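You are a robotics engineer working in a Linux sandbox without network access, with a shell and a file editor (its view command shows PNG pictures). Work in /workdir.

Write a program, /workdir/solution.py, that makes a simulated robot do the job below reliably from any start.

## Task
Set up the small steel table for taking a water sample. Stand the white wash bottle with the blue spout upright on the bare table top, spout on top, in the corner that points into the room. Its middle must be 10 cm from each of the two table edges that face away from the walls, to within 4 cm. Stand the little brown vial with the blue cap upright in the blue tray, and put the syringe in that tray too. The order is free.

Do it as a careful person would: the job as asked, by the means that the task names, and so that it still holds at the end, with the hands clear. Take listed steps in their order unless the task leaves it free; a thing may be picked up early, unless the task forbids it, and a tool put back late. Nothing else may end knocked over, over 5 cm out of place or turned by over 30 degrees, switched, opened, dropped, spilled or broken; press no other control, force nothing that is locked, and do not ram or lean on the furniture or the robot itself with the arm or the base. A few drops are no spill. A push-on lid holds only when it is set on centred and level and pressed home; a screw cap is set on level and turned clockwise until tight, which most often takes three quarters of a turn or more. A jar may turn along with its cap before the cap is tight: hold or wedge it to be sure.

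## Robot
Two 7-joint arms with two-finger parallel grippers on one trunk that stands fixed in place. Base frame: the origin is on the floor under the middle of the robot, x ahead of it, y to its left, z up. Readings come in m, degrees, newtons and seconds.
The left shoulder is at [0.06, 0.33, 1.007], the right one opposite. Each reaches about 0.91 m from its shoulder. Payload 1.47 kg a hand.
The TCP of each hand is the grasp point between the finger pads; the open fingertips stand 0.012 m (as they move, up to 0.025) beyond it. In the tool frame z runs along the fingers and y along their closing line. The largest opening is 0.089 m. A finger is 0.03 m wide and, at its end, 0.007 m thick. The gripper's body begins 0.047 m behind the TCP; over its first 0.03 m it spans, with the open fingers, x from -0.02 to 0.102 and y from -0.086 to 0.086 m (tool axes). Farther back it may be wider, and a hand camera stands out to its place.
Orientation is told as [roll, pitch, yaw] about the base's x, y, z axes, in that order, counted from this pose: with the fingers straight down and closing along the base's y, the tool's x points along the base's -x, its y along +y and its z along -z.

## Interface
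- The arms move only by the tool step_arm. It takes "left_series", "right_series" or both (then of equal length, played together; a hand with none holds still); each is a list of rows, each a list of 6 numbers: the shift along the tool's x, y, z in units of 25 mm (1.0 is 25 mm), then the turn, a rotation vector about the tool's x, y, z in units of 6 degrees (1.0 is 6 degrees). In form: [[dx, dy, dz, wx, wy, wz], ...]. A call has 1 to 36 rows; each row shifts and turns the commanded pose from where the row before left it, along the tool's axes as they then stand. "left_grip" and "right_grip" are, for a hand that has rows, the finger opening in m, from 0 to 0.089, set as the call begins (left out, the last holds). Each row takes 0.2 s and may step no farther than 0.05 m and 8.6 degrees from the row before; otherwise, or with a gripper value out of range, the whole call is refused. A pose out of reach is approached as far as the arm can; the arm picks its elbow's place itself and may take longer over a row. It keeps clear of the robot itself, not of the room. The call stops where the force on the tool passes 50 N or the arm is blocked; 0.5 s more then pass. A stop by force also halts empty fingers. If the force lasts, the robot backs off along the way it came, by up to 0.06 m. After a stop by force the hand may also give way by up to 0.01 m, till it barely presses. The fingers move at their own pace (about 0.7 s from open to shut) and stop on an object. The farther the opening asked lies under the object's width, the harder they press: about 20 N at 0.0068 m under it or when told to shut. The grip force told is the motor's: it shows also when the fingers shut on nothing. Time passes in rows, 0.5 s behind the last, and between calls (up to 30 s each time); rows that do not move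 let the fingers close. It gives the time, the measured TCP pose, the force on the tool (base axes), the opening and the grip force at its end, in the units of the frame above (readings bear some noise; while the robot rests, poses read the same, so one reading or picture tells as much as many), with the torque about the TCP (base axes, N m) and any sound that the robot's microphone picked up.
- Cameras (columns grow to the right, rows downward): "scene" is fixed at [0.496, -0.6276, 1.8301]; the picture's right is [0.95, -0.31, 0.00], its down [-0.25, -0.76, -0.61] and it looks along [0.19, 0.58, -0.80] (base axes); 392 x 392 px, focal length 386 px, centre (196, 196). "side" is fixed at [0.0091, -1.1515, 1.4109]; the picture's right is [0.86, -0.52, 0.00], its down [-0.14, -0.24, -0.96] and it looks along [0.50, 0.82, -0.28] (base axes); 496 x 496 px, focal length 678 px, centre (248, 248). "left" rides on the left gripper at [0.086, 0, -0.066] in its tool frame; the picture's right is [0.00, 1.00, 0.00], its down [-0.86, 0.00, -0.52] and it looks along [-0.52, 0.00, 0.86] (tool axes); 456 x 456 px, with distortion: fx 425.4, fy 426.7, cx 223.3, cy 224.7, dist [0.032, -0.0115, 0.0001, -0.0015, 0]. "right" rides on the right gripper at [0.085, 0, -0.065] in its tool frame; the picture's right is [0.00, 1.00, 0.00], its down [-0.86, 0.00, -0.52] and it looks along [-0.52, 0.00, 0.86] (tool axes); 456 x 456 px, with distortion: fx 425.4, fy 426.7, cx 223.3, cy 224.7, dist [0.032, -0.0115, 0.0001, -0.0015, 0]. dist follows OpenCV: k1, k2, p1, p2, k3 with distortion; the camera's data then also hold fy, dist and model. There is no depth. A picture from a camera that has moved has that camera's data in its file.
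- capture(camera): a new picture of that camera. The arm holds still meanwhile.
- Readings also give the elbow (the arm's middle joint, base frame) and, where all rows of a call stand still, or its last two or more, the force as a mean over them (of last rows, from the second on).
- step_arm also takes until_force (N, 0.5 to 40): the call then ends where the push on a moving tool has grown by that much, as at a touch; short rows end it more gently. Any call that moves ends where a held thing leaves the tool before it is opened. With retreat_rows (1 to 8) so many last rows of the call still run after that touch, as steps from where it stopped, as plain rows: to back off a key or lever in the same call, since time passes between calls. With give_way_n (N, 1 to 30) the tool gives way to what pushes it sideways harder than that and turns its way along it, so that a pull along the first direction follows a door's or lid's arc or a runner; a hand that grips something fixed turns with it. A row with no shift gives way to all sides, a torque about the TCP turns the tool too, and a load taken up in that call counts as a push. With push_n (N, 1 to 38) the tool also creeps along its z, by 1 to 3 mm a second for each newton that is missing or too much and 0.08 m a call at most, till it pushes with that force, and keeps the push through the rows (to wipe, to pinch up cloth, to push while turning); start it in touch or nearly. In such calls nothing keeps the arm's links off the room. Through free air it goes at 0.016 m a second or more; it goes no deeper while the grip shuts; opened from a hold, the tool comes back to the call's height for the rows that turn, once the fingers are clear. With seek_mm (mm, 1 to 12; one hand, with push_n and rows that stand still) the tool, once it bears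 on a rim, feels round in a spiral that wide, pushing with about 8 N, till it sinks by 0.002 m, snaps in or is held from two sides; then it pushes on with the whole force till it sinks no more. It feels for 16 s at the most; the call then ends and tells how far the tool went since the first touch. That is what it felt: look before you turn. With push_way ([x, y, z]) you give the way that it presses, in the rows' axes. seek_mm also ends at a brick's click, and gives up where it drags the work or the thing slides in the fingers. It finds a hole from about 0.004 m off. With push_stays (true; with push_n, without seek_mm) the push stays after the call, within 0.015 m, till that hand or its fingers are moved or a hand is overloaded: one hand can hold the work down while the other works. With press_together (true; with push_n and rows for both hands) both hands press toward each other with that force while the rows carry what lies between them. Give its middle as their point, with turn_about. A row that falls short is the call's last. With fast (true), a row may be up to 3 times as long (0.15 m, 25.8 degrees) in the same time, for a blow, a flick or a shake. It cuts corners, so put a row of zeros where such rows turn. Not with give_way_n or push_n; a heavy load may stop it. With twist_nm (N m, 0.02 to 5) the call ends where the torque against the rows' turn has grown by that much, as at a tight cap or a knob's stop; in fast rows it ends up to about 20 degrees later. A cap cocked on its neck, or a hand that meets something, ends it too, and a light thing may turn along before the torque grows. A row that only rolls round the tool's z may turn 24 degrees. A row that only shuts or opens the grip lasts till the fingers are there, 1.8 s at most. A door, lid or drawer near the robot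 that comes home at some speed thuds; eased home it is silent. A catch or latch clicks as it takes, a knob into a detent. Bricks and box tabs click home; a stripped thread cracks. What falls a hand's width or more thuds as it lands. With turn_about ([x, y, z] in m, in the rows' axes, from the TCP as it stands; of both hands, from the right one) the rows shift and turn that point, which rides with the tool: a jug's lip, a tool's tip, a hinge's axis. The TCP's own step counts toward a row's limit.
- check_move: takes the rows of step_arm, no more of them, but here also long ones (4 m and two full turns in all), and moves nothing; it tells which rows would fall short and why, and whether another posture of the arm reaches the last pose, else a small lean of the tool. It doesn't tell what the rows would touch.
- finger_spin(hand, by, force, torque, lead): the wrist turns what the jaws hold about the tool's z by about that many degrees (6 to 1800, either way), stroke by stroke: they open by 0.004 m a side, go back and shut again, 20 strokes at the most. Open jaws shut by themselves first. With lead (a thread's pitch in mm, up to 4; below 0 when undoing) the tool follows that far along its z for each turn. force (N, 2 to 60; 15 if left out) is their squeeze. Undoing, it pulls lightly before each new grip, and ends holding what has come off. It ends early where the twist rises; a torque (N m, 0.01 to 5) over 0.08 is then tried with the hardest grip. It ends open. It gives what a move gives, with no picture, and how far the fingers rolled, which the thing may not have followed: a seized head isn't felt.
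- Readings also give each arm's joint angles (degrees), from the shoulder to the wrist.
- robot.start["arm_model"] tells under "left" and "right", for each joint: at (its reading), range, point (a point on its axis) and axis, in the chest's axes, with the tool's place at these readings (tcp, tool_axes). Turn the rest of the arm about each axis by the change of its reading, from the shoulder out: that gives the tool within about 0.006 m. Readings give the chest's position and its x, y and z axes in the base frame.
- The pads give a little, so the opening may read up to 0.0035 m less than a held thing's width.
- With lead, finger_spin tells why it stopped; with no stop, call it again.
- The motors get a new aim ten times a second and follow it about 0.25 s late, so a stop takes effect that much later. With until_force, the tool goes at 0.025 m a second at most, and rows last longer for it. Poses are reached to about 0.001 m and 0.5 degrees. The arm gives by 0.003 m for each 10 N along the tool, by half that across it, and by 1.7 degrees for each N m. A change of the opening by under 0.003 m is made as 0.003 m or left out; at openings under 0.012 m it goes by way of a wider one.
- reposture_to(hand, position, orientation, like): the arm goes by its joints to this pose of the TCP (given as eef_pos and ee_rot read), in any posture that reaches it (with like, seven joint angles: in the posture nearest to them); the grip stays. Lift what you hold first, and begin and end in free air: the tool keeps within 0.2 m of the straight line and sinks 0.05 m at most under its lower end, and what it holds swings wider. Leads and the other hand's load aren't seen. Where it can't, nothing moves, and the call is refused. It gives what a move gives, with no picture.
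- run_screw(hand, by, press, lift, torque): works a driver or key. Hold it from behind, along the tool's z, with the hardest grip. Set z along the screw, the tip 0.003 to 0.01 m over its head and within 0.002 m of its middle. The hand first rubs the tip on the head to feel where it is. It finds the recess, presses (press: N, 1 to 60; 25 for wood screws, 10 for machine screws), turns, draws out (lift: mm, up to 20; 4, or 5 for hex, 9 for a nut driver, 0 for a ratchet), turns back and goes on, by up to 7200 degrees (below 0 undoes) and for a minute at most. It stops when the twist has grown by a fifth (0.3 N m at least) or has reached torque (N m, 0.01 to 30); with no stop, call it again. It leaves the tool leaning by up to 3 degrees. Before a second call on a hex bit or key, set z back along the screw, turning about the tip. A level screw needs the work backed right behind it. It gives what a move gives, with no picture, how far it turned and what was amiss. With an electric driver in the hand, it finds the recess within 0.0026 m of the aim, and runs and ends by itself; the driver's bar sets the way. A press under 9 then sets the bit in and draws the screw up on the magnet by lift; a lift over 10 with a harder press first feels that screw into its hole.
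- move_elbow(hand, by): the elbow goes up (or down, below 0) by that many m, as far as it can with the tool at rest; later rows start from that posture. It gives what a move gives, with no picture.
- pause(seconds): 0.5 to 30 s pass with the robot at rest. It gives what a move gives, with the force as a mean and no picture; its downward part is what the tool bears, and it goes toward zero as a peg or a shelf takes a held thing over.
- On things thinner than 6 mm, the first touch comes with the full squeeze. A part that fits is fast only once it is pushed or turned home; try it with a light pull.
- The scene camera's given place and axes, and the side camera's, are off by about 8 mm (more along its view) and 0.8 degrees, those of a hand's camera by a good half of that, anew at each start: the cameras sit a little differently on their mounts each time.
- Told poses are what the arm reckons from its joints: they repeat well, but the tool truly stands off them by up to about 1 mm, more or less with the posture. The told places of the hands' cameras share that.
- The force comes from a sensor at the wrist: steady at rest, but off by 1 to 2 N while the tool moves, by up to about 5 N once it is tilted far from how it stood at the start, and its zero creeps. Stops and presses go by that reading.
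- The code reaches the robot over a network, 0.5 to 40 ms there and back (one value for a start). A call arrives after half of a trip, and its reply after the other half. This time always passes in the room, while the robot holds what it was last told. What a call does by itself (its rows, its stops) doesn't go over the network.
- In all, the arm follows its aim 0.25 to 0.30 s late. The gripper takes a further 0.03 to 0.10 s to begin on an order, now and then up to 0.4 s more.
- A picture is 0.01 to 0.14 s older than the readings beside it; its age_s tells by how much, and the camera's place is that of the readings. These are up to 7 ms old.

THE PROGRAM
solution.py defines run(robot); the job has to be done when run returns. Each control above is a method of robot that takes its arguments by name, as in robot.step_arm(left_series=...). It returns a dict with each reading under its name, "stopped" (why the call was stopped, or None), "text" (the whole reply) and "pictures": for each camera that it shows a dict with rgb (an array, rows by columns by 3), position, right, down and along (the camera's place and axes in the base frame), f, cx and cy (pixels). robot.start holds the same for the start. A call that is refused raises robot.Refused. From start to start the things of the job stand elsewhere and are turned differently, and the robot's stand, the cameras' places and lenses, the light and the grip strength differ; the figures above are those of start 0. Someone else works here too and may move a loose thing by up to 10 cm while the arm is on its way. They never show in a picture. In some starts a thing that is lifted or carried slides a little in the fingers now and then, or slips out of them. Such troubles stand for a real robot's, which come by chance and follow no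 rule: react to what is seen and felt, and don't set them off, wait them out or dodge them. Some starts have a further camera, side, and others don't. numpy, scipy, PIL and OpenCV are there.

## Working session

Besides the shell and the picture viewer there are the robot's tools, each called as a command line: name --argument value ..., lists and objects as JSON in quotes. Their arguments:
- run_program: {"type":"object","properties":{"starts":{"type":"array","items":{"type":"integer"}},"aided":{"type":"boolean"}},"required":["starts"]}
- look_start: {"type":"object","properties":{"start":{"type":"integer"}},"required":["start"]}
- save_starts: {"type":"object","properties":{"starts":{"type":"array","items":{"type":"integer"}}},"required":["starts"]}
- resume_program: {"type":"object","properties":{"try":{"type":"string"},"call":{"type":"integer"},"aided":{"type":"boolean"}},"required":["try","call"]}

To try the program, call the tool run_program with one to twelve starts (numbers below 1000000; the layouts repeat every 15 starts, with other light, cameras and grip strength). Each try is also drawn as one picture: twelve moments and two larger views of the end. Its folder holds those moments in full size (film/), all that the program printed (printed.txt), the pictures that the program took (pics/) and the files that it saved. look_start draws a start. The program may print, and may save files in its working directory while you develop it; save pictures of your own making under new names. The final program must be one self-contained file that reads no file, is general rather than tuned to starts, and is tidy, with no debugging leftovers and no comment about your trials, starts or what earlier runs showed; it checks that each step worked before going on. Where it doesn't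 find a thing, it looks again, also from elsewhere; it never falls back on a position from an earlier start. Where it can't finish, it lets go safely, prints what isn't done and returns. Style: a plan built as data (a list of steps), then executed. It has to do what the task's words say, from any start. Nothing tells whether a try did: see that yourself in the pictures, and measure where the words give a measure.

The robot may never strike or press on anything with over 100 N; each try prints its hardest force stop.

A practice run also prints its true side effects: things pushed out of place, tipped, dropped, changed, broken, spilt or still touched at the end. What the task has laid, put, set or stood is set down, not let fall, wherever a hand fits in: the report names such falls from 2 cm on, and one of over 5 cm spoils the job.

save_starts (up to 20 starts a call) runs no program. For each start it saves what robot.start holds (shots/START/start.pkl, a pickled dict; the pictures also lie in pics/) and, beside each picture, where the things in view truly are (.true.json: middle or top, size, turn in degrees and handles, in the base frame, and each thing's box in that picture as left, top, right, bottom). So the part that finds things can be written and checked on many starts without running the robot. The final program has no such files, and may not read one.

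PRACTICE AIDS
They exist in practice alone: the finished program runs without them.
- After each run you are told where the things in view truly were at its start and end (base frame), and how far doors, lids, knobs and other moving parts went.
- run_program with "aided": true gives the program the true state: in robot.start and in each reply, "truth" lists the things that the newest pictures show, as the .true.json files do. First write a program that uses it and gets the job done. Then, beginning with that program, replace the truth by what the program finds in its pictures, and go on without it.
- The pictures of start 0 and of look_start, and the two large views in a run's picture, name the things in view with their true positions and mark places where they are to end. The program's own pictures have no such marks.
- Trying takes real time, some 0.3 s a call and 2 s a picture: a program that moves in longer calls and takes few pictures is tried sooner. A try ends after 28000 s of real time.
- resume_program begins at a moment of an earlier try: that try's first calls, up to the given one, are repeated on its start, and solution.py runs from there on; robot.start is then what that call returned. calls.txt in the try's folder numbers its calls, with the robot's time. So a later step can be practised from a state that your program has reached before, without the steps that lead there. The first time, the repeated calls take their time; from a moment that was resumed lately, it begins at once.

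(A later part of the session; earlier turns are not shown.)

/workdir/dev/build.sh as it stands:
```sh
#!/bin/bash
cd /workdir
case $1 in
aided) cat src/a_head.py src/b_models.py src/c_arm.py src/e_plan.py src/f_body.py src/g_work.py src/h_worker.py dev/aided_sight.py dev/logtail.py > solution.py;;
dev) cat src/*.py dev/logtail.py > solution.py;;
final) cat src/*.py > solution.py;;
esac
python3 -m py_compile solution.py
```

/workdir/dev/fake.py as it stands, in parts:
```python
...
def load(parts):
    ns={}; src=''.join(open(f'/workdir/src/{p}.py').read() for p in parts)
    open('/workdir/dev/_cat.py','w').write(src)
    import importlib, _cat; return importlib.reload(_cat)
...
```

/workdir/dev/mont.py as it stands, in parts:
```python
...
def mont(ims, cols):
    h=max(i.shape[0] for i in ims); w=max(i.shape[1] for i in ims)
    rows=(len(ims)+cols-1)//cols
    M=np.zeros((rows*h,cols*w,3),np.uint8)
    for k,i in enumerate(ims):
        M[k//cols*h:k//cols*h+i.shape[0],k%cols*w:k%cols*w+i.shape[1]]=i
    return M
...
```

```bash
cd /workdir && cat dev/geo.py dev/mont.py dev/fake.py dev/plantest.py; cd dev && OMP_NUM_THREADS=1 timeout 500 python3 plantest.py 0 1 2 3 4 5 6 7 8 9 10 11 12 13 14 2>&1 | tail -80
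```

```text
import numpy as np, cv2, pickle, json, glob
from scipy.spatial.transform import Rotation as Rot
R0=np.diag([-1.,1,-1])
def proj(p,X):
    X=np.asarray(X,float); d=X-p['position']
    z=d@p['along']; x=d@p['right']/z; y=d@p['down']/z
    if 'dist' in p:
        k1,k2,p1,p2,k3=p['dist']; r=x*x+y*y; s=1+k1*r+k2*r*r+k3*r**3
        x,y=x*s+2*p1*x*y+p2*(r+2*x*x), y*s+p1*(r+2*y*y)+2*p2*x*y
    return np.stack([p['f']*x+p['cx'],p.get('fy',p['f'])*y+p['cy']],-1)
def ray(p,uv):
    K=np.array([[p['f'],0,p['cx']],[0,p.get('fy',p['f']),p['cy']],[0,0,1]])
    n=cv2.undistortPoints(np.array(uv,float).reshape(-1,1,2),K,np.array(p.get('dist',np.zeros(5)),float)).reshape(-1,2)
    return n[:,:1]*p['right']+n[:,1:]*p['down']+p['along']
def onz(p,uv,z):
    r=ray(p,uv); return p['position']+r*((z-p['position'][2])/r[:,2:])
def plane(p,o,a,b,ar,br,res,grid=0.01,lab=2):
    A=np.arange(ar[0],ar[1],res); Bb=np.arange(br[1],br[0],-res)
    X=np.array(o)+A[None,:,None]*np.array(a)+Bb[:,None,None]*np.array(b)
    uv=proj(p,X).astype(np.float32)
    im=cv2.remap(p['rgb'][:,:,::-1].copy(),uv[...,0],uv[...,1],cv2.INTER_CUBIC)
    if grid:
        ov=im.copy()
        for k in range(int(np.ceil(ar[0]/grid)),int(ar[1]/grid)+1):
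            x=int(round((k*grid-ar[0])/res)); cv2.line(ov,(x,0),(x,im.shape[0]),(0,0,255) if k%lab==0 else (0,255,255),1)
        for k in range(int(np.ceil(br[0]/grid)),int(br[1]/grid)+1):
            y=int(round((br[1]-k*grid)/res)); cv2.line(ov,(0,y),(im.shape[1],y),(0,0,255) if k%lab==0 else (0,255,255),1)
        im=cv2.addWeighted(im,0.7,ov,0.3,0)
        for k in range(int(np.ceil(ar[0]/grid)),int(ar[1]/grid)+1):
            if k%lab==0: cv2.putText(im,f'{k*grid*100:.0f}',(int((k*grid-ar[0])/res)+1,12),0,0.4,(0,0,255),1)
        for k in range(int(np.ceil(br[0]/grid)),int(br[1]/grid)+1):
            if k%lab==0: cv2.putText(im,f'{k*grid*100:.0f}',(1,int((br[1]-k*grid)/res)-1),0,0.4,(0,0,255),1)
    return im
def tool(st,h): return np.array(st[h+'_eef_pos']), Rot.from_euler('xyz',st[h+'_ee_rot'],degrees=True).as_matrix()@R0
def pic(r): return list(r['pictures'].values())[0]
def truth(s):
    T={}
    for f in glob.glob(f'/workdir/shots/{s}/pics/*.true.json'):
        for t in json.load(open(f))['things']: T[t['name']]=t
    return T
def hcat(ims):
    h=max(i.shape[0] for i in ims)
    return np.hstack([np.pad(i,((0,h-i.shape[0]),(0,4),(0,0))) for i in ims])
TABLES={12:([0.785,0.007,0.85],135.)}
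def tframe(s):
    T=truth(s)
    if 'service table' in T: c,y=T['service table']['top'],T['service table']['yaw']
    else: c,y=TABLES[s%15]
    a=np.radians(y+180); u=np.array([np.cos(a),np.sin(a),0]); v=np.array([-np.sin(a),np.cos(a),0])
    return np.array(c),u,v
import pickle, numpy as np, cv2, sys
def mont(ims, cols):
    h=max(i.shape[0] for i in ims); w=max(i.shape[1] for i in ims)
    rows=(len(ims)+cols-1)//cols
    M=np.zeros((rows*h,cols*w,3),np.uint8)
    for k,i in enumerate(ims):
        M[k//cols*h:k//cols*h+i.shape[0],k%cols*w:k%cols*w+i.shape[1]]=i
    return M
if __name__=='__main__':
  for cam in ['scene','left','right','side']:
    ims=[]
    for s in range(15):
        d=pickle.load(open(f'shots/{s}/start.pkl','rb'))
        im=d['pictures'][cam]['rgb'][:,:,::-1].copy()
        cv2.putText(im,str(s),(5,20),0,0.7,(0,0,255),2)
        ims.append(im)
    cv2.imwrite(f'dev/m_{cam}.png',mont(ims,4))
"""kinematic stand-in for the robot, to test planning offline"""
import sys,pickle,time; sys.path.insert(0,'/workdir/dev')
import geo, numpy as np
from scipy.spatial.transform import Rotation
def load(parts):
    ns={}; src=''.join(open(f'/workdir/src/{p}.py').read() for p in parts)
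    open('/workdir/dev/_cat.py','w').write(src)
    import importlib, _cat; return importlib.reload(_cat)
class Fake:
    class Refused(Exception): pass
    def __init__(s,M,start):
        s.M=M; s.start=pickle.load(open(f'/workdir/shots/{start}/start.pkl','rb')); s.r=dict(s.start); s.body=M.Body(s); s.rows=0
    def step_arm(s,**kw):
        M=s.M; s.body.readings=s.r; s.r=dict(s.r); s.r['stopped']=None
        for h in M.HANDS:
            if h+'_grip' in kw: s.r[h+'_gripper_width']=kw[h+'_grip']
            if h+'_series' not in kw: continue
            T=s.body.tool(h); q=s.body.joints(h)[None]; arm=s.body.arms[h]
            assert len(kw[h+'_series'])<=36
            for row in kw[h+'_series']:
                s.rows+=1
                assert np.linalg.norm(row[:3])<=2 and np.linalg.norm(row[3:])*6<=8.6,row
                D=M.shift(np.array(row[:3])*0.025); D[:3,:3]=Rotation.from_rotvec(np.array(row[3:])*6,degrees=True).as_matrix()
                for P in M.blend(T,T@D,[0.5,1]):
                    for _ in range(3): q,e=arm.approach(q,P[None])
                T=T@D
            s.r[h+'_eef_pos']=T[:3,3].tolist(); s.r[h+'_ee_rot']=Rotation.from_matrix(T[:3,:3]*[-1,1,-1]).as_euler('xyz',degrees=True).tolist(); s.r[h+'_joint angles']=q[0].tolist()
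        return s.r
    def reposture_to(s,hand,position,orientation,like):
        s.r=dict(s.r); s.r['stopped']=None; s.r[hand+'_eef_pos']=position; s.r[hand+'_ee_rot']=orientation; s.r[hand+'_joint angles']=like; return s.r
def true_world(M,s):
    T=geo.truth(s%15); c,u,v=geo.tframe(s%15); W=M.World(); W.table=M.standing(c,M.heading(u))
    f=lambda t:np.r_[t.get('centre',t.get('top'))[:2],0.85]
    for n,k in [('bottle','wash bottle'),('vial','sample vial'),('tray','blue parts tray')]: W.things[n]=M.standing(f(T[k]),T[k]['yaw'])
    W.things['syringe']=M.lying('syringe',f(T['filter syringe']),T['filter syringe']['yaw'])
    W.things['glasses']=W.table@M.shift([0.25,0.02,0])
    return W
from fake import *
M=load(['a_head','b_models','c_arm','e_plan','f_body','g_work'])
np.set_printoptions(precision=3,suppress=True,linewidth=200)
def solve(B,W,P,verbose=True):
    def rest(h):
        r=P.rest_route(h,W.obstacles())
        if r is None: print('  no rest',h); return
        B.move(h,r)
    for h in M.HANDS: rest(h)
    print('  rest',[B.tool(h)[:3,3] for h in M.HANDS])
    for n in range(7):
        todo=[s for s in M.PLAN if not M.is_done(W,s)]
        if not todo: return True
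        t=time.time()
        try: step,where,T=M.next_transfer(P,todo)
        except M.NoWay as e: print('   FAIL',e,[s.name for s in todo],round(time.time()-t,1)); return False
        name=step.name;H=T.hold; h=H.hand; g=W.things[name]@H.grasp; t=time.time()-t
        B.move(h,P.travel(h,M.backed_off(g),H.opening,W.obstacles(),H.elbow)[0]); B.move(h,[M.line(B.tool(h),g)]); q=B.joints(h)
        try: route,_=P.carry(H,B.tool(h),B.joints(h),T.goal)
        except M.NoWay: print('   carry failed'); B.move(h,[M.line(B.tool(h),M.backed_off(B.tool(h)))]); rest(h); continue
        B.move(h,route); q2=B.joints(h)
        W.things[name]=T.goal
        B.move(h,[M.line(B.tool(h),M.backed_off(B.tool(h)))])
        print(f'   {name:7} {where:6} {h[0]} c{T.cost:.1f} t{t:.0f} tilt {np.degrees(np.arccos(-g[2,2])):.0f} op {H.opening:.3f} el {H.elbow:.0f} lift {route[0][-1][2,3]-g[2,3]:.3f}',*q.round().astype(int),'|',*q2.round().astype(int))
        rest(h)
if __name__=='__main__':
  for s in map(int,sys.argv[1:]):
    R=Fake(M,s); B=M.Body(R); W=true_world(M,s); P=M.Planner(B,W); print('start',s,end='')
    solve(B,W,P)
start 0  rest [array([0.268, 0.21 , 1.307]), array([ 0.296, -0.371,  1.307])]
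   syringe tray   r c0.8 t2 tilt 20 op 0.046 el 0 lift 0.091 32 27 2 100 19 39 -54 | 33 56 -21 56 12 52 18
   vial    tray   l c2.2 t2 tilt 30 op 0.057 el 0 lift 0.090 43 37 -2 87 -11 27 20 | 22 54 4 59 0 38 -6
   bottle  corner r c0.5 t1 tilt 70 op 0.076 el 0 lift 0.015 -20 9 36 142 13 -41 -13 | -9 -4 54 155 19 -43 -6
start 1  rest [array([0.285, 0.248, 1.307]), array([ 0.3  , -0.33 ,  1.307])]
   vial    tray   l c1.0 t3 tilt 50 op 0.057 el 0 lift 0.110 -18 5 46 157 19 -31 -13 | 5 68 23 48 -44 19 25
   bottle  corner r c0.6 t1 tilt 80 op 0.076 el 0 lift 0.015 2 46 0 89 9 -35 -7 | 18 14 24 147 -3 -59 -5
   FAIL nothing that is left to do can be reached safely ['syringe'] 14.7
start 2  rest [array([0.268, 0.21 , 1.307]), array([ 0.296, -0.372,  1.307])]
   syringe tray   r c0.6 t3 tilt 20 op 0.046 el 0 lift 0.091 39 46 1 72 8 44 -23 | 29 48 -7 66 10 46 -11
   vial    tray   l c1.1 t3 tilt 20 op 0.057 el 0 lift 0.090 46 18 -1 112 -5 30 12 | 18 45 2 68 14 53 -47
   bottle  corner r c0.7 t1 tilt 80 op 0.076 el 0 lift 0.015 -7 25 25 129 18 -55 -18 | -1 9 42 157 -4 -63 -5
start 3  rest [array([0.268, 0.21 , 1.307]), array([ 0.296, -0.372,  1.307])]
   syringe tray   l c0.3 t2 tilt 20 op 0.046 el 0 lift 0.091 41 10 1 127 14 25 -30 | 26 49 -16 66 9 47 12
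   vial    tray   l c0.7 t1 tilt 40 op 0.057 el 0 lift 0.090 32 53 5 65 26 28 -44 | 29 56 -18 62 22 24 -8
   bottle  corner r c0.9 t1 tilt 80 op 0.076 el 0 lift 0.015 -29 20 48 144 19 -63 -22 | -21 13 64 157 -1 -62 -12
start 4  rest [array([0.244, 0.176, 1.307]), array([ 0.286, -0.412,  1.307])]
   syringe tray   r c1.0 t2 tilt 20 op 0.046 el 0 lift 0.091 29 13 2 123 14 26 -31 | 30 54 -9 58 4 49 9
   vial    tray   l c1.1 t2 tilt 20 op 0.057 el 0 lift 0.090 30 2 0 133 5 25 -11 | 22 43 -1 71 11 48 -29
   bottle  corner r c0.7 t1 tilt 40 op 0.076 el 0 lift 0.015 -3 34 -2 77 -13 30 20 | 19 -25 18 148 7 17 2
start 5  rest [array([0.286, 0.248, 1.307]), array([ 0.3  , -0.33 ,  1.307])]
   syringe tray   l c2.0 t1 tilt 31 op 0.046 el 0 lift 0.091 14 46 0 67 -27 84 141 | 7 57 20 57 -38 42 54
   vial    tray   l c0.3 t2 tilt 30 op 0.057 el 0 lift 0.090 27 16 0 122 -2 13 2 | 12 51 -3 64 7 36 -8
   bottle  corner r c0.6 t1 tilt 80 op 0.076 el 0 lift 0.015 -1 41 0 98 1 -39 -1 | 20 14 22 147 -3 -59 -4
start 6  rest [array([0.268, 0.21 , 1.307]), array([ 0.296, -0.372,  1.307])]
   syringe tray   l c1.4 t2 tilt 20 op 0.046 el 0 lift 0.091 22 30 0 90 14 76 -143 | 41 53 -31 65 21 49 13
   vial    tray   r c0.5 t2 tilt 30 op 0.057 el 0 lift 0.090 48 21 -1 114 -2 15 4 | 27 52 -4 62 8 37 -10
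   bottle  corner r c0.6 t1 tilt 40 op 0.076 el 0 lift 0.015 1 27 1 88 9 26 -14 | 19 -16 24 139 24 16 -21
start 7  rest [array([0.268, 0.21 , 1.307]), array([ 0.296, -0.372,  1.307])]
   syringe tray   l c0.1 t4 tilt 10 op 0.046 el 0 lift 0.091 14 10 1 122 10 41 -50 | 30 44 0 70 0 56 0
   vial    tray   r c0.2 t2 tilt 20 op 0.057 el 0 lift 0.090 15 2 0 134 9 25 -18 | 20 17 5 113 1 30 -6
   FAIL nothing that is left to do can be reached safely ['bottle'] 18.4
start 8  rest [array([0.244, 0.176, 1.307]), array([ 0.286, -0.412,  1.307])]
   syringe tray   l c1.6 t2 tilt 20 op 0.046 el 0 lift 0.091 54 12 -2 122 -23 32 57 | 25 51 -5 61 2 48 6
   vial    tray   l c1.0 t2 tilt 30 op 0.057 el 0 lift 0.090 42 27 1 104 7 19 -12 | 23 50 -11 65 11 35 -3
   bottle  corner r c1.1 t1 tilt 80 op 0.076 el 0 lift 0.015 -4 44 1 93 17 -37 -13 | 14 1 31 164 16 -66 -5
start 9  rest [array([0.3  , 0.33 , 1.307]), array([ 0.06 , -0.63 ,  1.307])]
   syringe tray   r c0.2 t2 tilt 10 op 0.046 el 0 lift 0.091 7 46 0 67 -9 62 61 | -14 8 -1 126 0 37 -1
   vial    tray   r c0.3 t2 tilt 0 op 0.057 el 0 lift 0.090 14 -30 0 156 0 54 -6 | -6 16 -20 108 6 57 1
   bottle  corner l c1.2 t1 tilt 80 op 0.076 el 0 lift 0.015 69 60 3 62 -31 -24 24 | 93 30 -26 122 10 -48 7
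start 10  rest [array([0.268, 0.21 , 1.307]), array([ 0.296, -0.372,  1.307])]
   syringe tray   l c0.2 t3 tilt 0 op 0.046 el 0 lift 0.091 34 16 0 112 0 52 -65 | 23 44 -11 67 8 69 -33
   vial    tray   l c0.0 t2 tilt 30 op 0.057 el 0 lift 0.090 39 35 0 91 2 24 -3 | 19 43 -7 78 9 30 -6
   FAIL nothing that is left to do can be reached safely ['bottle'] 17.2
start 11  rest [array([0.268, 0.21 , 1.307]), array([ 0.296, -0.372,  1.307])]
   syringe tray   l c0.5 t2 tilt 10 op 0.046 el -40 lift 0.091 32 37 -35 88 11 61 85 | 26 46 -11 67 8 57 0
   vial    tray   l c0.2 t2 tilt 20 op 0.057 el 0 lift 0.090 36 0 0 136 4 24 -7 | 19 47 -9 65 10 48 -6
   bottle  corner r c0.6 t1 tilt 80 op 0.076 el 0 lift 0.015 0 43 1 95 12 -38 -9 | 13 7 27 157 -5 -63 -2
start 12  rest [array([0.285, 0.248, 1.307]), array([ 0.3  , -0.33 ,  1.307])]
   vial    tray   l c0.1 t8 tilt 20 op 0.057 el 0 lift 0.090 20 -1 0 137 -5 24 10 | 19 47 0 66 -2 48 5
   bottle  corner r c1.1 t3 tilt 80 op 0.076 el 0 lift 0.015 0 53 1 75 -34 -31 25 | 34 13 7 147 -5 -59 0
   syringe table  l c2.2 t12 tilt 16 op 0.046 el -40 lift 0.016 23 45 -33 77 13 53 -47 | 35 54 -48 63 28 90 54
   syringe tray   l c2.2 t1 tilt 30 op 0.046 el 0 lift 0.091 19 25 -3 103 -37 51 100 | 8 59 14 52 -27 42 28
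start 13  rest [array([0.268, 0.21 , 1.307]), array([ 0.296, -0.372,  1.307])]
   syringe tray   l c1.8 t2 tilt 19 op 0.046 el -40 lift 0.091 44 21 -37 114 -3 37 -4 | 29 54 -18 58 11 52 -46
   vial    tray   l c0.4 t2 tilt 30 op 0.057 el 0 lift 0.090 34 16 -1 121 -9 14 13 | 19 49 -9 67 0 35 15
   bottle  corner l c0.8 t1 tilt 70 op 0.076 el 0 lift 0.015 60 12 -15 110 151 14 -151 | 50 -20 -11 143 162 14 -168
start 14  rest [array([0.268, 0.21 , 1.307]), array([ 0.296, -0.372,  1.307])]
   bottle  corner l c0.6 t4 tilt 70 op 0.076 el 0 lift 0.015 47 18 -10 102 145 13 -145 | 50 -10 -10 134 162 15 -166
   vial    tray   r c0.6 t3 tilt 30 op 0.057 el 0 lift 0.090 17 31 3 98 17 24 -31 | 25 55 -3 57 9 39 -12
   syringe tray   l c3.8 t2 tilt 31 op 0.046 el -40 lift 0.091 47 26 -38 113 -16 25 46 | 18 59 1 53 9 38 -34
```

```bash
cd /workdir && cat > dev/showlog.py <<'EOF'
import sys,pickle,cv2,numpy as np
sys.path.insert(0,'/workdir/dev')
from mont import mont
def caps(run):
    L=pickle.load(open(f'/workdir/runs/{run}/log.pkl','rb'))
    out=[]
    for name,kw,r in L:
        if name=='start':
            for c,p in r['pictures'].items(): out.append((0,c,p,r))
        elif name=='capture':
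            for c,p in r['pictures'].items(): out.append((r['call'],c,p,r))
    return out
if __name__=='__main__':
    run=sys.argv[1]; sel=sys.argv[2] if len(sys.argv)>2 else 'left,right'
    lo,hi=(int(sys.argv[3]),int(sys.argv[4])) if len(sys.argv)>4 else (0,9999)
    ims=[]
    for n,c,p,r in caps(run):
        if c in sel and lo<=n<=hi:
            im=p['rgb'][:,:,::-1].copy(); cv2.putText(im,f'{n} {c}',(5,20),0,0.6,(0,0,255),2); ims.append(im)
    print(len(ims))
    cv2.imwrite('/workdir/dev/v.png',mont(ims[:16],4))
EOF
python3 dev/showlog.py 006_start0 left,right 0 75; ls runs; cat shots/0/pics/*scene*.true.json | head -c 3000
```

```text
18
002_start9
003_start0
004_start0
005_start0
006_start0
{"time_s": 0.0, "things": [{"name": "sample vial", "centre": [0.616, -0.151, 0.88], "size": [0.027, 0.027, 0.06], "yaw": 45.0, "tilt": 0, "foot_top_z": [0.85, 0.91], "box": [186, 253, 196, 271]}, {"name": "blue parts tray", "top": [0.816, -0.033, 0.854], "size": [0.288, 0.188], "yaw": 48.0}, {"name": "filter syringe", "centre": [0.575, 0.06, 0.861], "size": [0.12, 0.032, 0.022], "yaw": 74.0, "tilt": 0, "foot_top_z": [0.85, 0.872], "box": [152, 194, 163, 229]}, {"name": "wash bottle", "centre": [0.645, -0.225, 0.965], "size": [0.08, 0.072, 0.23], "yaw": -37.0, "tilt": 0, "foot_top_z": [0.85, 1.08], "box": [195, 245, 227, 299]}, {"name": "service table", "top": [0.785, -0.064, 0.85], "size": [0.64, 0.5], "yaw": 135.0}, {"name": "water polisher flush button", "centre": [0.433, 0.391, 1.06], "handles": [[0.431, 0.388, 1.06]], "moves": "slides", "axis": [0.71, 0.71, 0.0], "now": -0.0, "shut_open": [0.0, 0.003], "box": [76, 100, 83, 108]}, {"name": "water polisher power switch", "centre": [0.346, 0.473, 1.06], "handles": [[0.341, 0.468, 1.06]], "moves": "turns", "axis": [0.71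, 0.71, 0.0], "pivot": [0.354, 0.481, 1.06], "now": 90.0, "shut_open": [0.0, 90.0], "box": [42, 89, 54, 101]}]}
```

View /workdir/dev/v.png

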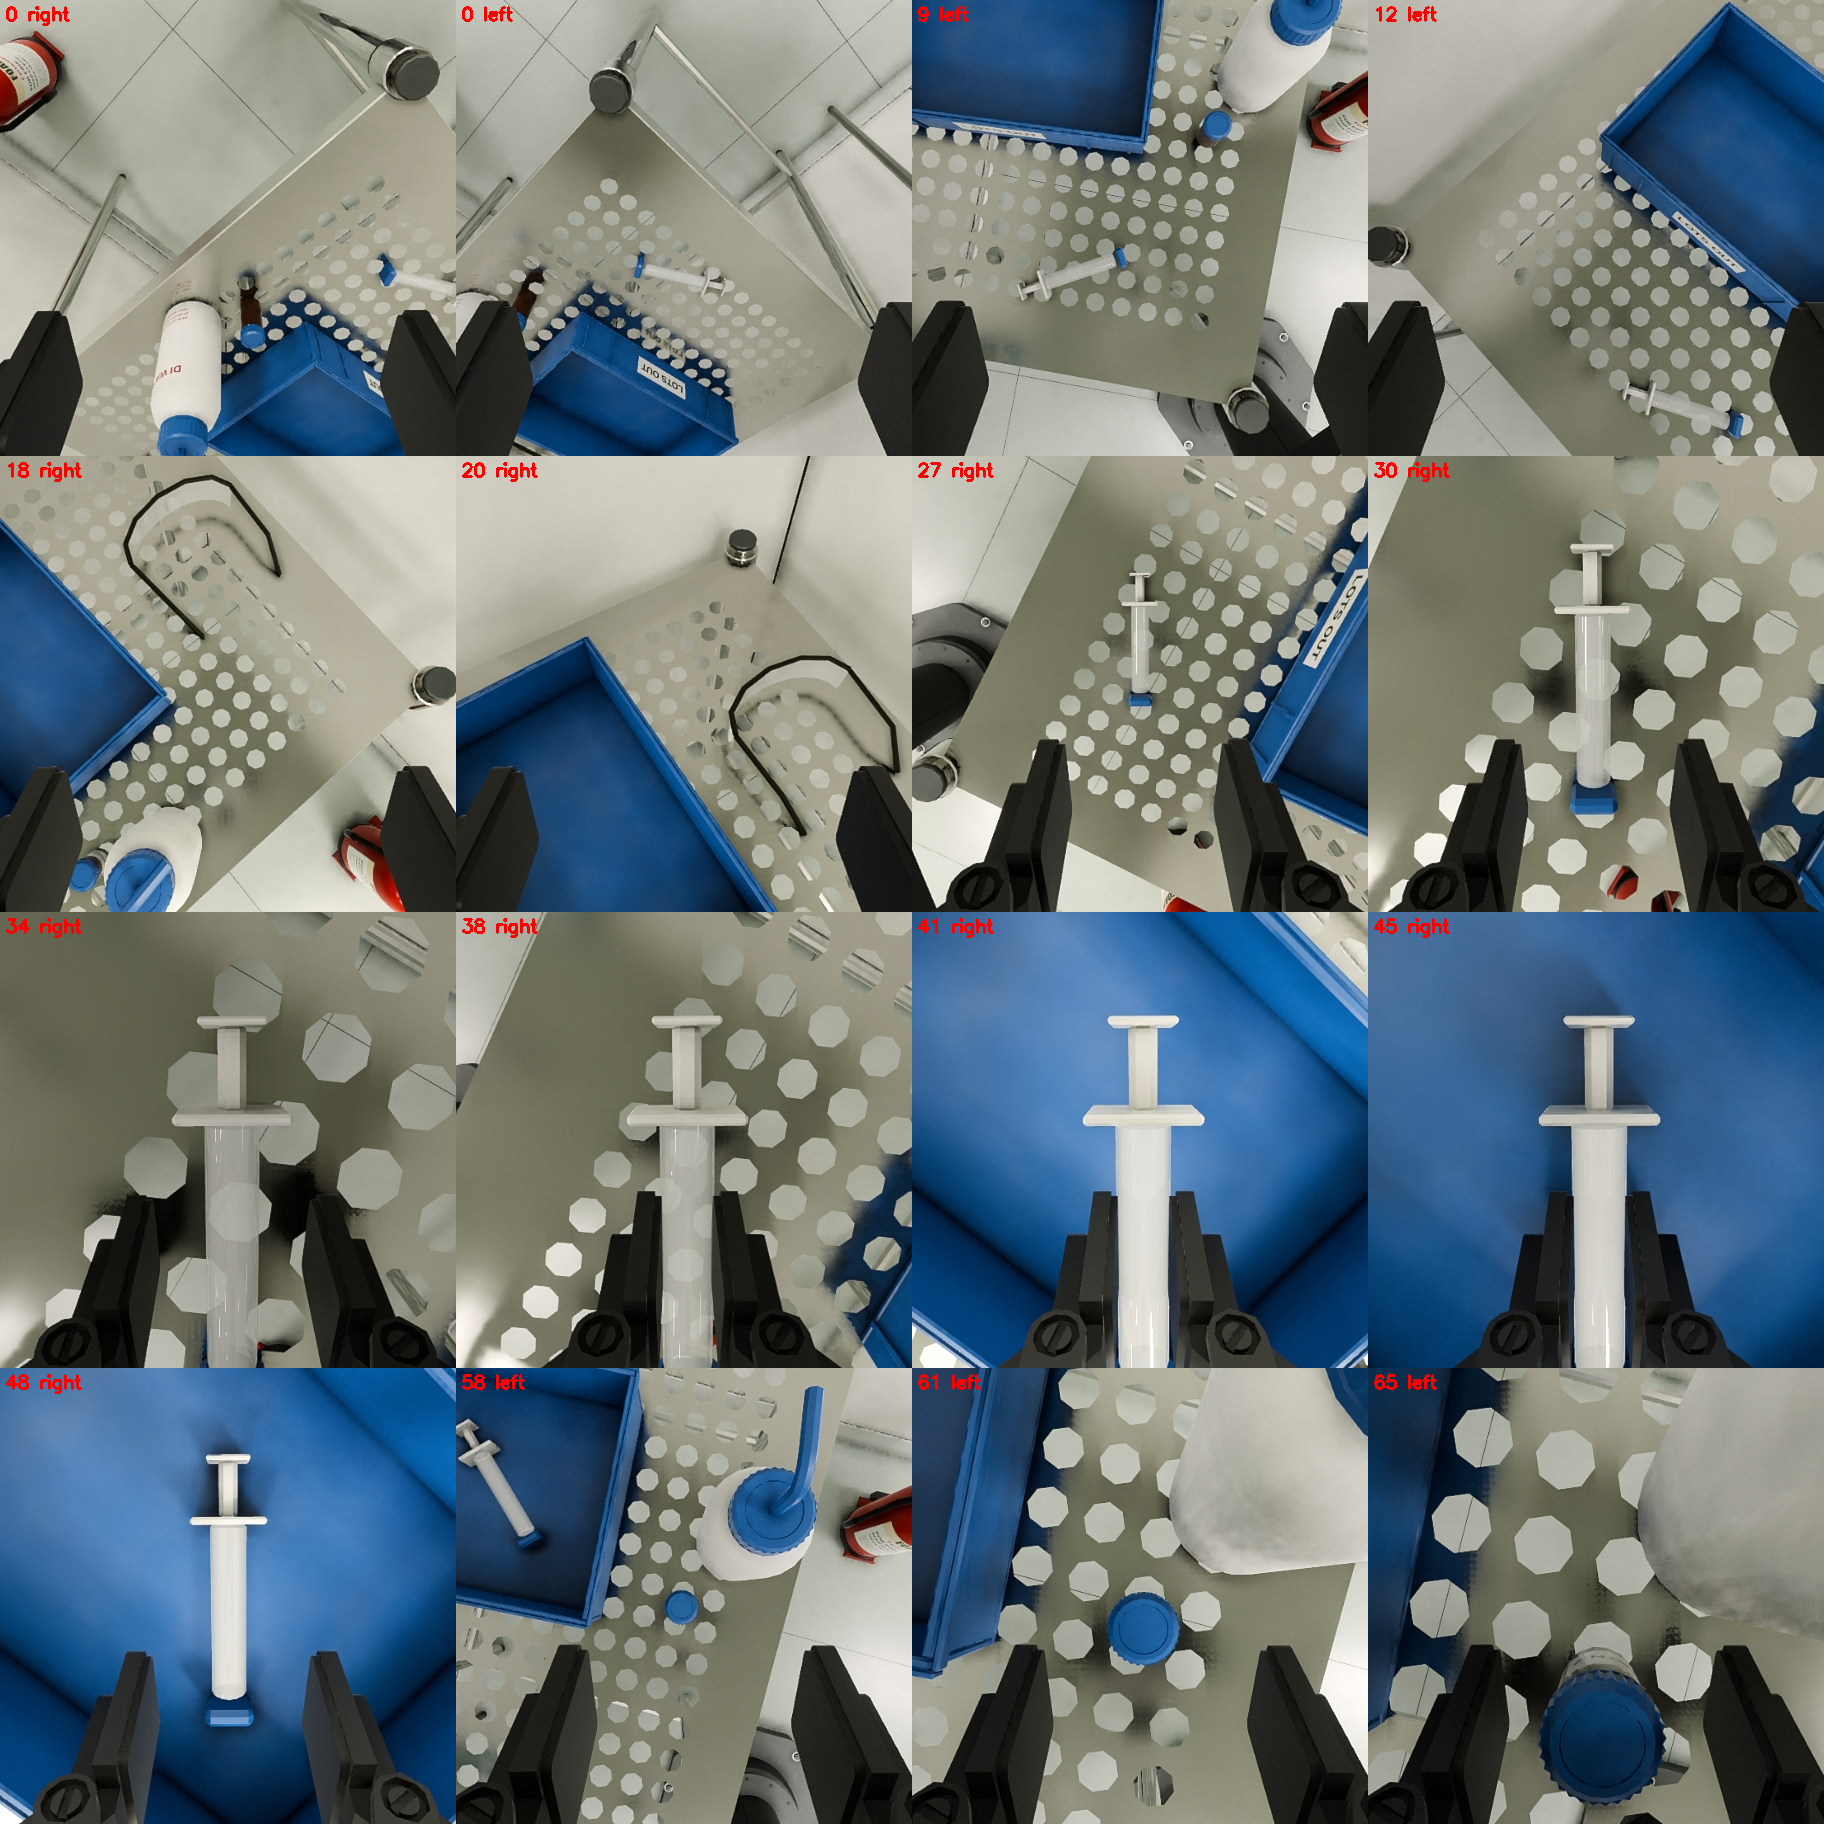

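```bash
cd /workdir && dev/build.sh aided
```

```text
(no output)
```

run_program --starts '[1,2,3,4,5,6,7,8,9,10,11,12]' --aided true

```text
start 1: the program ran to its end; ended at 50 s after 37 calls; force stops 0; side effects: vial is still touched; picture: runs/007_start1/film.png
truly, at the start (base frame, m): sample vial middle [0.525, 0.15, 0.88], turned 27.0 degrees; blue parts tray top [0.894, 0.118, 0.854], turned 32.0 degrees; filter syringe middle [0.735, 0.286, 0.861], turned 142.0 degrees; wash bottle middle [0.867, -0.333, 0.965], turned 102.0 degrees; service table top [0.785, 0.007, 0.85], turned 135.0 degrees; water polisher flush button middle [0.433, 0.462, 1.06], slid to -0.0 (shut 0.0, open 0.003); water polisher power switch middle [0.346, 0.544, 1.06], turned to 90.0 degrees (shut 0.0, open 90.0); water polisher feed valve middle [0.341, 0.51, 0.951], turned to 90.0 degrees (shut 0.0, open 90.0)
truly, at the end (base frame, m): sample vial middle [0.525, 0.149, 0.88], turned 27.0 degrees; blue parts tray top [0.894, 0.118, 0.854], turned 32.0 degrees; filter syringe middle [0.735, 0.286, 0.861], turned 142.0 degrees; wash bottle middle [0.867, -0.333, 0.965], turned 102.0 degrees; service table top [0.785, 0.007, 0.85], turned 135.0 degrees; water polisher flush button middle [0.433, 0.462, 1.06], slid to -0.0 (shut 0.0, open 0.003); parts tray middle [0.894, 0.118, 0.885], turned 32.0 degrees; water polisher feed valve middle [0.341, 0.51, 0.951], turned to 90.0 degrees (shut 0.0, open 90.0)
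truly, parts that move: water polisher flush button slides from 0 (shut) to 3 (open) mm: -0 at the start, -0 to -0 on the way, -0 at the end; water polisher power switch turns from 0 (shut) to 90 (open) degrees: 90 at the start, 90 to 90 on the way, 90 at the end; water polisher feed valve turns from 0 (shut) to 90 (open) degrees: 90 at the start, 90 to 90 on the way, 90 at the end
      truth vial [0.525, 0.15, 0.88] 27.0 0 [0.85, 0.91]
      truth tray [0.894, 0.118, 0.854] 32.0 None None
      truth syringe [0.735, 0.286, 0.861] 142.0 0 [0.85, 0.872]
      truth bottle [0.867, -0.333, 0.965] 102.0 0 [0.85, 1.08]
    #3 t5.1 left {'left_grip': 0.089} w 0.0888 g 0.1 F [0.3, 0.5, 0.3]  
    #7 t10.9 right {'right_grip': 0.089} w 0.0888 g 0.1 F [0.0, 0.2, -0.1]  
    #16 t21.0 left {'left_grip': 0.089} w 0.0888 g 0.1 F [0.2, 0.3, 0.1]  
      truth glasses [0.98, -0.145, 0.872] 135.0 0 [0.847, 0.897]
    #24 t32.2 right {'right_grip': 0.089} w 0.0888 g 0.0 F [0.0, 0.1, -0.2]  
TRANSFER vial tray left 0.98 tilt 50.0
    #25 t36.7 left {'left_grip': 0.056999999999999995} w 0.0568 g 0.0 F [0.5, 0.5, 0.1]  
    #34 t48.0 left {'until_force': 8.0} w 0.0568 g 0.1 F [1.6, 2.0, -0.3]  
    #37 t50.0 left {'left_grip': 0.0} w 0.026 g 28.8 F [1.4, 1.8, -0.4]  
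Traceback (most recent call last):
  File "solution.py", line 1058, in run
    try: _run(spy)
         ~~~~^^^^^
  File "solution.py", line 1034, in run
    Worker(robot).work(PLAN)
    ~~~~~~~~~~~~~~~~~~^^^^^^
  File "solution.py", line 994, in work
    self.deliver(hold, transfer.goal)
    ~~~~~~~~~~~~^^^^^^^^^^^^^^^^^^^^^
  File "solution.py", line 968, in deliver
    route, _ = self.planner.carry(hold, body.tool(hand), body.joints(hand), goal)
               ~~~~~~~~~~~~~~~~~~^^^^^^^^^^^^^^^^^^^^^^^^^^^^^^^^^^^^^^^^^^^^^^^^
  File "solution.py", line 699, in carry
    raise NoWay(f"the {hold.name} can't be carried there")
<run_path>.NoWay: the vial can't be carried there
real 81

start 2: the program ran to its end; ended at 163 s after 149 calls; force stops 0; side effects: none; picture: runs/007_start2/film.png
truly, at the start (base frame, m): sample vial middle [0.49, -0.105, 0.88], turned 97.0 degrees; blue parts tray top [0.788, 0.009, 0.854], turned 23.0 degrees; filter syringe middle [0.627, 0.159, 0.861], turned 57.0 degrees; wash bottle middle [0.7, -0.23, 0.965], turned -42.0 degrees; service table top [0.75, -0.028, 0.85], turned 135.0 degrees; water polisher flush button middle [0.398, 0.426, 1.06], slid to -0.0 (shut 0.0, open 0.003)
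truly, at the end (base frame, m): sample vial middle [0.731, 0.042, 0.884], turned 75.0 degrees; blue parts tray top [0.788, 0.009, 0.854], turned 23.0 degrees; filter syringe middle [0.751, -0.006, 0.865], turned 30.0 degrees; wash bottle middle [0.446, 0.019, 0.965], turned -15.0 degrees; service table top [0.75, -0.028, 0.85], turned 135.0 degrees; water polisher flush button middle [0.398, 0.426, 1.06], slid to -0.0 (shut 0.0, open 0.003); water polisher power switch middle [0.31, 0.509, 1.06], turned to 90.0 degrees (shut 0.0, open 90.0); water polisher feed valve middle [0.305, 0.475, 0.951], turned to 90.0 degrees (shut 0.0, open 90.0)
truly, parts that move: water polisher flush button slides from 0 (shut) to 3 (open) mm: -0 at the start, -0 to -0 on the way, -0 at the end; water polisher power switch turns from 0 (shut) to 90 (open) degrees: 90 at the start, 90 to 90 on the way, 90 at the end; water polisher feed valve turns from 0 (shut) to 90 (open) degrees: 90 at the start, 90 to 90 on the way, 90 at the end
, 0.993]
    #74 t88.4 left {'until_force': 3.0} w 0.0264 g 25.9 F [0.2, 0.1, 0.6] stopped in row 8 (left hand): the force on the tool changed by as much as was asked; the commanded pose now lies on the row's line, as far along as the tool got 
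   touch at [ 0.0005 -0.0013  0.0103]
      truth vial [0.731, 0.042, 0.884] 75.0 1 [0.854, 0.915]
    #76 t89.6 left {'left_grip': 0.056999999999999995} w 0.0571 g 0.1 F [0.5, 0.0, 0.2]  
      truth vial [0.731, 0.042, 0.884] 75.0 0 [0.854, 0.914]
    #83 t97.7 left {'left_grip': 0.089} w 0.0888 g 0.0 F [0.1, -0.2, 0.3]  
TRANSFER bottle corner right 0.67 tilt 80.0
    #85 t100.3 right {'right_grip': 0.076} w 0.0759 g 0.0 F [0.0, -0.2, 0.2]  
    #95 t110.8 right {'until_force': 8.0} w 0.0759 g 0.0 F [-0.6, -0.9, 0.0]  
    #98 t112.6 right {'right_grip': 0.0} w 0.0452 g 25.5 F [-0.8, 0.0, 0.3]  
      truth bottle [0.7, -0.232, 0.965] -42.0 0 [0.85, 1.08]
    #102 t114.4 right {} w 0.0076 g 26.0 F [-0.5, -0.6, 0.3] stopped in row 1 (right hand): the held thing left the tool; the commanded pose is now the measured one 
      truth bottle [0.699, -0.232, 0.965] -41.0 0 [0.85, 1.08]
SETBACK the right hand didn't get there: stopped in row 1 (right hand): the held thing left the tool; the commanded pose is now the measured one
    #108 t117.6 right {'right_grip': 0.076} w 0.0759 g 0.1 F [-0.8, -1.0, 0.2]  
      truth bottle [0.699, -0.231, 0.965] -41.0 0 [0.85, 1.08]
    #115 t127.1 right {'right_grip': 0.089} w 0.0888 g 0.1 F [0.0, -0.1, 0.1]  
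TRANSFER bottle corner right 0.45 tilt 70.0
    #117 t129.5 right {'right_grip': 0.076} w 0.0759 g 0.0 F [-0.1, -0.1, 0.1]  
    #127 t140.0 right {'until_force': 8.0} w 0.0759 g 0.1 F [-0.9, -0.9, 0.3]  
    #130 t141.8 right {'right_grip': 0.0} w 0.0452 g 26.2 F [-0.6, -0.2, 0.3]  
      truth bottle [0.699, -0.233, 0.978] -41.0 0 [0.863, 1.093]
      truth bottle [0.447, 0.019, 0.98] -15.0 0 [0.865, 1.095]
    #137 t150.6 right {'until_force': 3.0} w 0.0452 g 26.0 F [-0.6, -0.8, -4.1] stopped in row 13 (right hand): the force on the tool changed by as much as was asked; the commanded pose now lies on the row's line, as far along as the tool got 
   touch at [-0.0002 -0.0007  0.0006]
      truth bottle [0.447, 0.018, 0.965] -15.0 0 [0.85, 1.08]
    #139 t151.6 right {'right_grip': 0.076} w 0.0756 g 0.1 F [-0.4, -0.5, -0.1]  
      truth bottle [0.446, 0.019, 0.965] -15.0 0 [0.85, 1.08]
    #148 t163.3 right {'right_grip': 0.089} w 0.0888 g 0.1 F [0.0, -0.3, 0.0]  
real 291

start 3: the program ran to its end; ended at 128 s after 111 calls; force stops 0; side effects: none; picture: runs/007_start3/film.png
truly, at the start (base frame, m): sample vial middle [0.705, -0.166, 0.88], turned 151.0 degrees; blue parts tray top [0.817, 0.099, 0.854], turned -37.0 degrees; filter syringe middle [0.464, -0.05, 0.861], turned -60.0 degrees; wash bottle middle [0.632, -0.251, 0.965], turned 167.0 degrees; service table top [0.75, -0.028, 0.85], turned 135.0 degrees
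truly, at the end (base frame, m): sample vial middle [0.848, 0.074, 0.884], turned -166.0 degrees; blue parts tray top [0.817, 0.099, 0.854], turned -37.0 degrees; filter syringe middle [0.796, 0.137, 0.865], turned 0.0 degrees; wash bottle middle [0.445, 0.024, 0.965], turned -150.0 degrees; service table top [0.75, -0.028, 0.85], turned 135.0 degrees; water polisher flush button middle [0.398, 0.426, 1.06], slid to -0.0 (shut 0.0, open 0.003); water polisher power switch middle [0.31, 0.509, 1.06], turned to 90.0 degrees (shut 0.0, open 90.0); water polisher feed valve middle [0.305, 0.475, 0.951], turned to 90.0 degrees (shut 0.0, open 90.0)
truly, parts that move: water polisher flush button slides from 0 (shut) to 3 (open) mm: -0 at the start, -0 to -0 on the way, -0 at the end; water polisher power switch turns from 0 (shut) to 90 (open) degrees: 90 at the start, 90 to 90 on the way, 90 at the end; water polisher feed valve turns from 0 (shut) to 90 (open) degrees: 90 at the start, 90 to 90 on the way, 90 at the end
syringe [0.795, 0.137, 0.952] 0.0 1 [0.94, 0.964]
    #42 t54.1 left {'until_force': 3.0} w 0.0161 g 21.7 F [0.6, 0.4, -0.1] stopped in row 14 (left hand): the force on the tool changed by as much as was asked; the commanded pose now lies on the row's line, as far along as the tool got 
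   touch at [0.0008 0.0003 0.0002]
      truth syringe [0.797, 0.137, 0.865] 0.0 0 [0.854, 0.876]
    #44 t55.3 left {'left_grip': 0.046} w 0.0461 g 0.0 F [0.5, 0.7, -0.6]  
      truth syringe [0.796, 0.137, 0.865] 0.0 0 [0.854, 0.876]
    #51 t65.2 left {'left_grip': 0.089} w 0.0888 g 0.0 F [-0.1, 0.3, -0.3]  
TRANSFER vial tray left 0.69 tilt 40.0
    #53 t67.8 left {'left_grip': 0.056999999999999995} w 0.0569 g 0.0 F [0.0, 0.4, -0.3]  
    #62 t77.0 left {'until_force': 8.0} w 0.0569 g 0.1 F [0.3, 0.2, -0.8]  
    #65 t78.2 left {'left_grip': 0.0} w 0.0264 g 21.2 F [0.1, 0.2, -0.6]  
      truth vial [0.704, -0.166, 0.969] 151.0 0 [0.939, 0.999]
      truth vial [0.85, 0.075, 0.968] -166.0 0 [0.938, 0.998]
    #73 t89.6 left {'until_force': 3.0} w 0.0264 g 20.7 F [0.9, 0.8, -0.7] stopped in row 14 (left hand): the force on the tool changed by as much as was asked; the commanded pose now lies on the row's line, as far along as the tool got 
   touch at [-0.0003 -0.0009  0.001 ]
      truth vial [0.848, 0.074, 0.884] -165.0 0 [0.854, 0.914]
    #75 t90.5 left {'left_grip': 0.056999999999999995} w 0.0571 g 0.1 F [0.9, 0.9, -1.4]  
      truth vial [0.848, 0.074, 0.884] -166.0 0 [0.854, 0.914]
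    #82 t98.4 left {'left_grip': 0.089} w 0.0888 g 0.0 F [0.2, 0.2, -0.3]  
TRANSFER bottle corner right 0.86 tilt 80.0
    #84 t100.4 right {'right_grip': 0.076} w 0.0761 g 0.2 F [0.2, -0.3, -0.3]  
    #94 t110.7 right {'until_force': 8.0} w 0.0761 g 0.1 F [0.1, -0.5, 0.2]  
    #97 t112.4 right {'right_grip': 0.0} w 0.0456 g 20.7 F [-0.3, -1.6, 0.6]  
      truth bottle [0.633, -0.25, 0.98] 167.0 0 [0.865, 1.095]
      truth bottle [0.444, 0.023, 0.98] -150.0 0 [0.865, 1.095]
    #104 t121.8 right {'until_force': 3.0} w 0.0456 g 21.2 F [0.0, -0.6, -3.7] stopped in row 14 (right hand): the force on the tool changed by as much as was asked; the commanded pose now lies on the row's line, as far along as the tool got 
   touch at [ 0.      0.0007 -0.    ]
      truth bottle [0.445, 0.024, 0.965] -150.0 0 [0.85, 1.08]
    #106 t123.1 right {'right_grip': 0.076} w 0.0761 g 0.0 F [0.0, -0.4, -0.1]  
    #110 t127.9 right {'right_grip': 0.089} w 0.0888 g 0.1 F [0.0, -0.5, -0.2]  
real 236

start 4: the program ran to its end; ended at 126 s after 113 calls; force stops 0; side effects: none; picture: runs/007_start4/film.png
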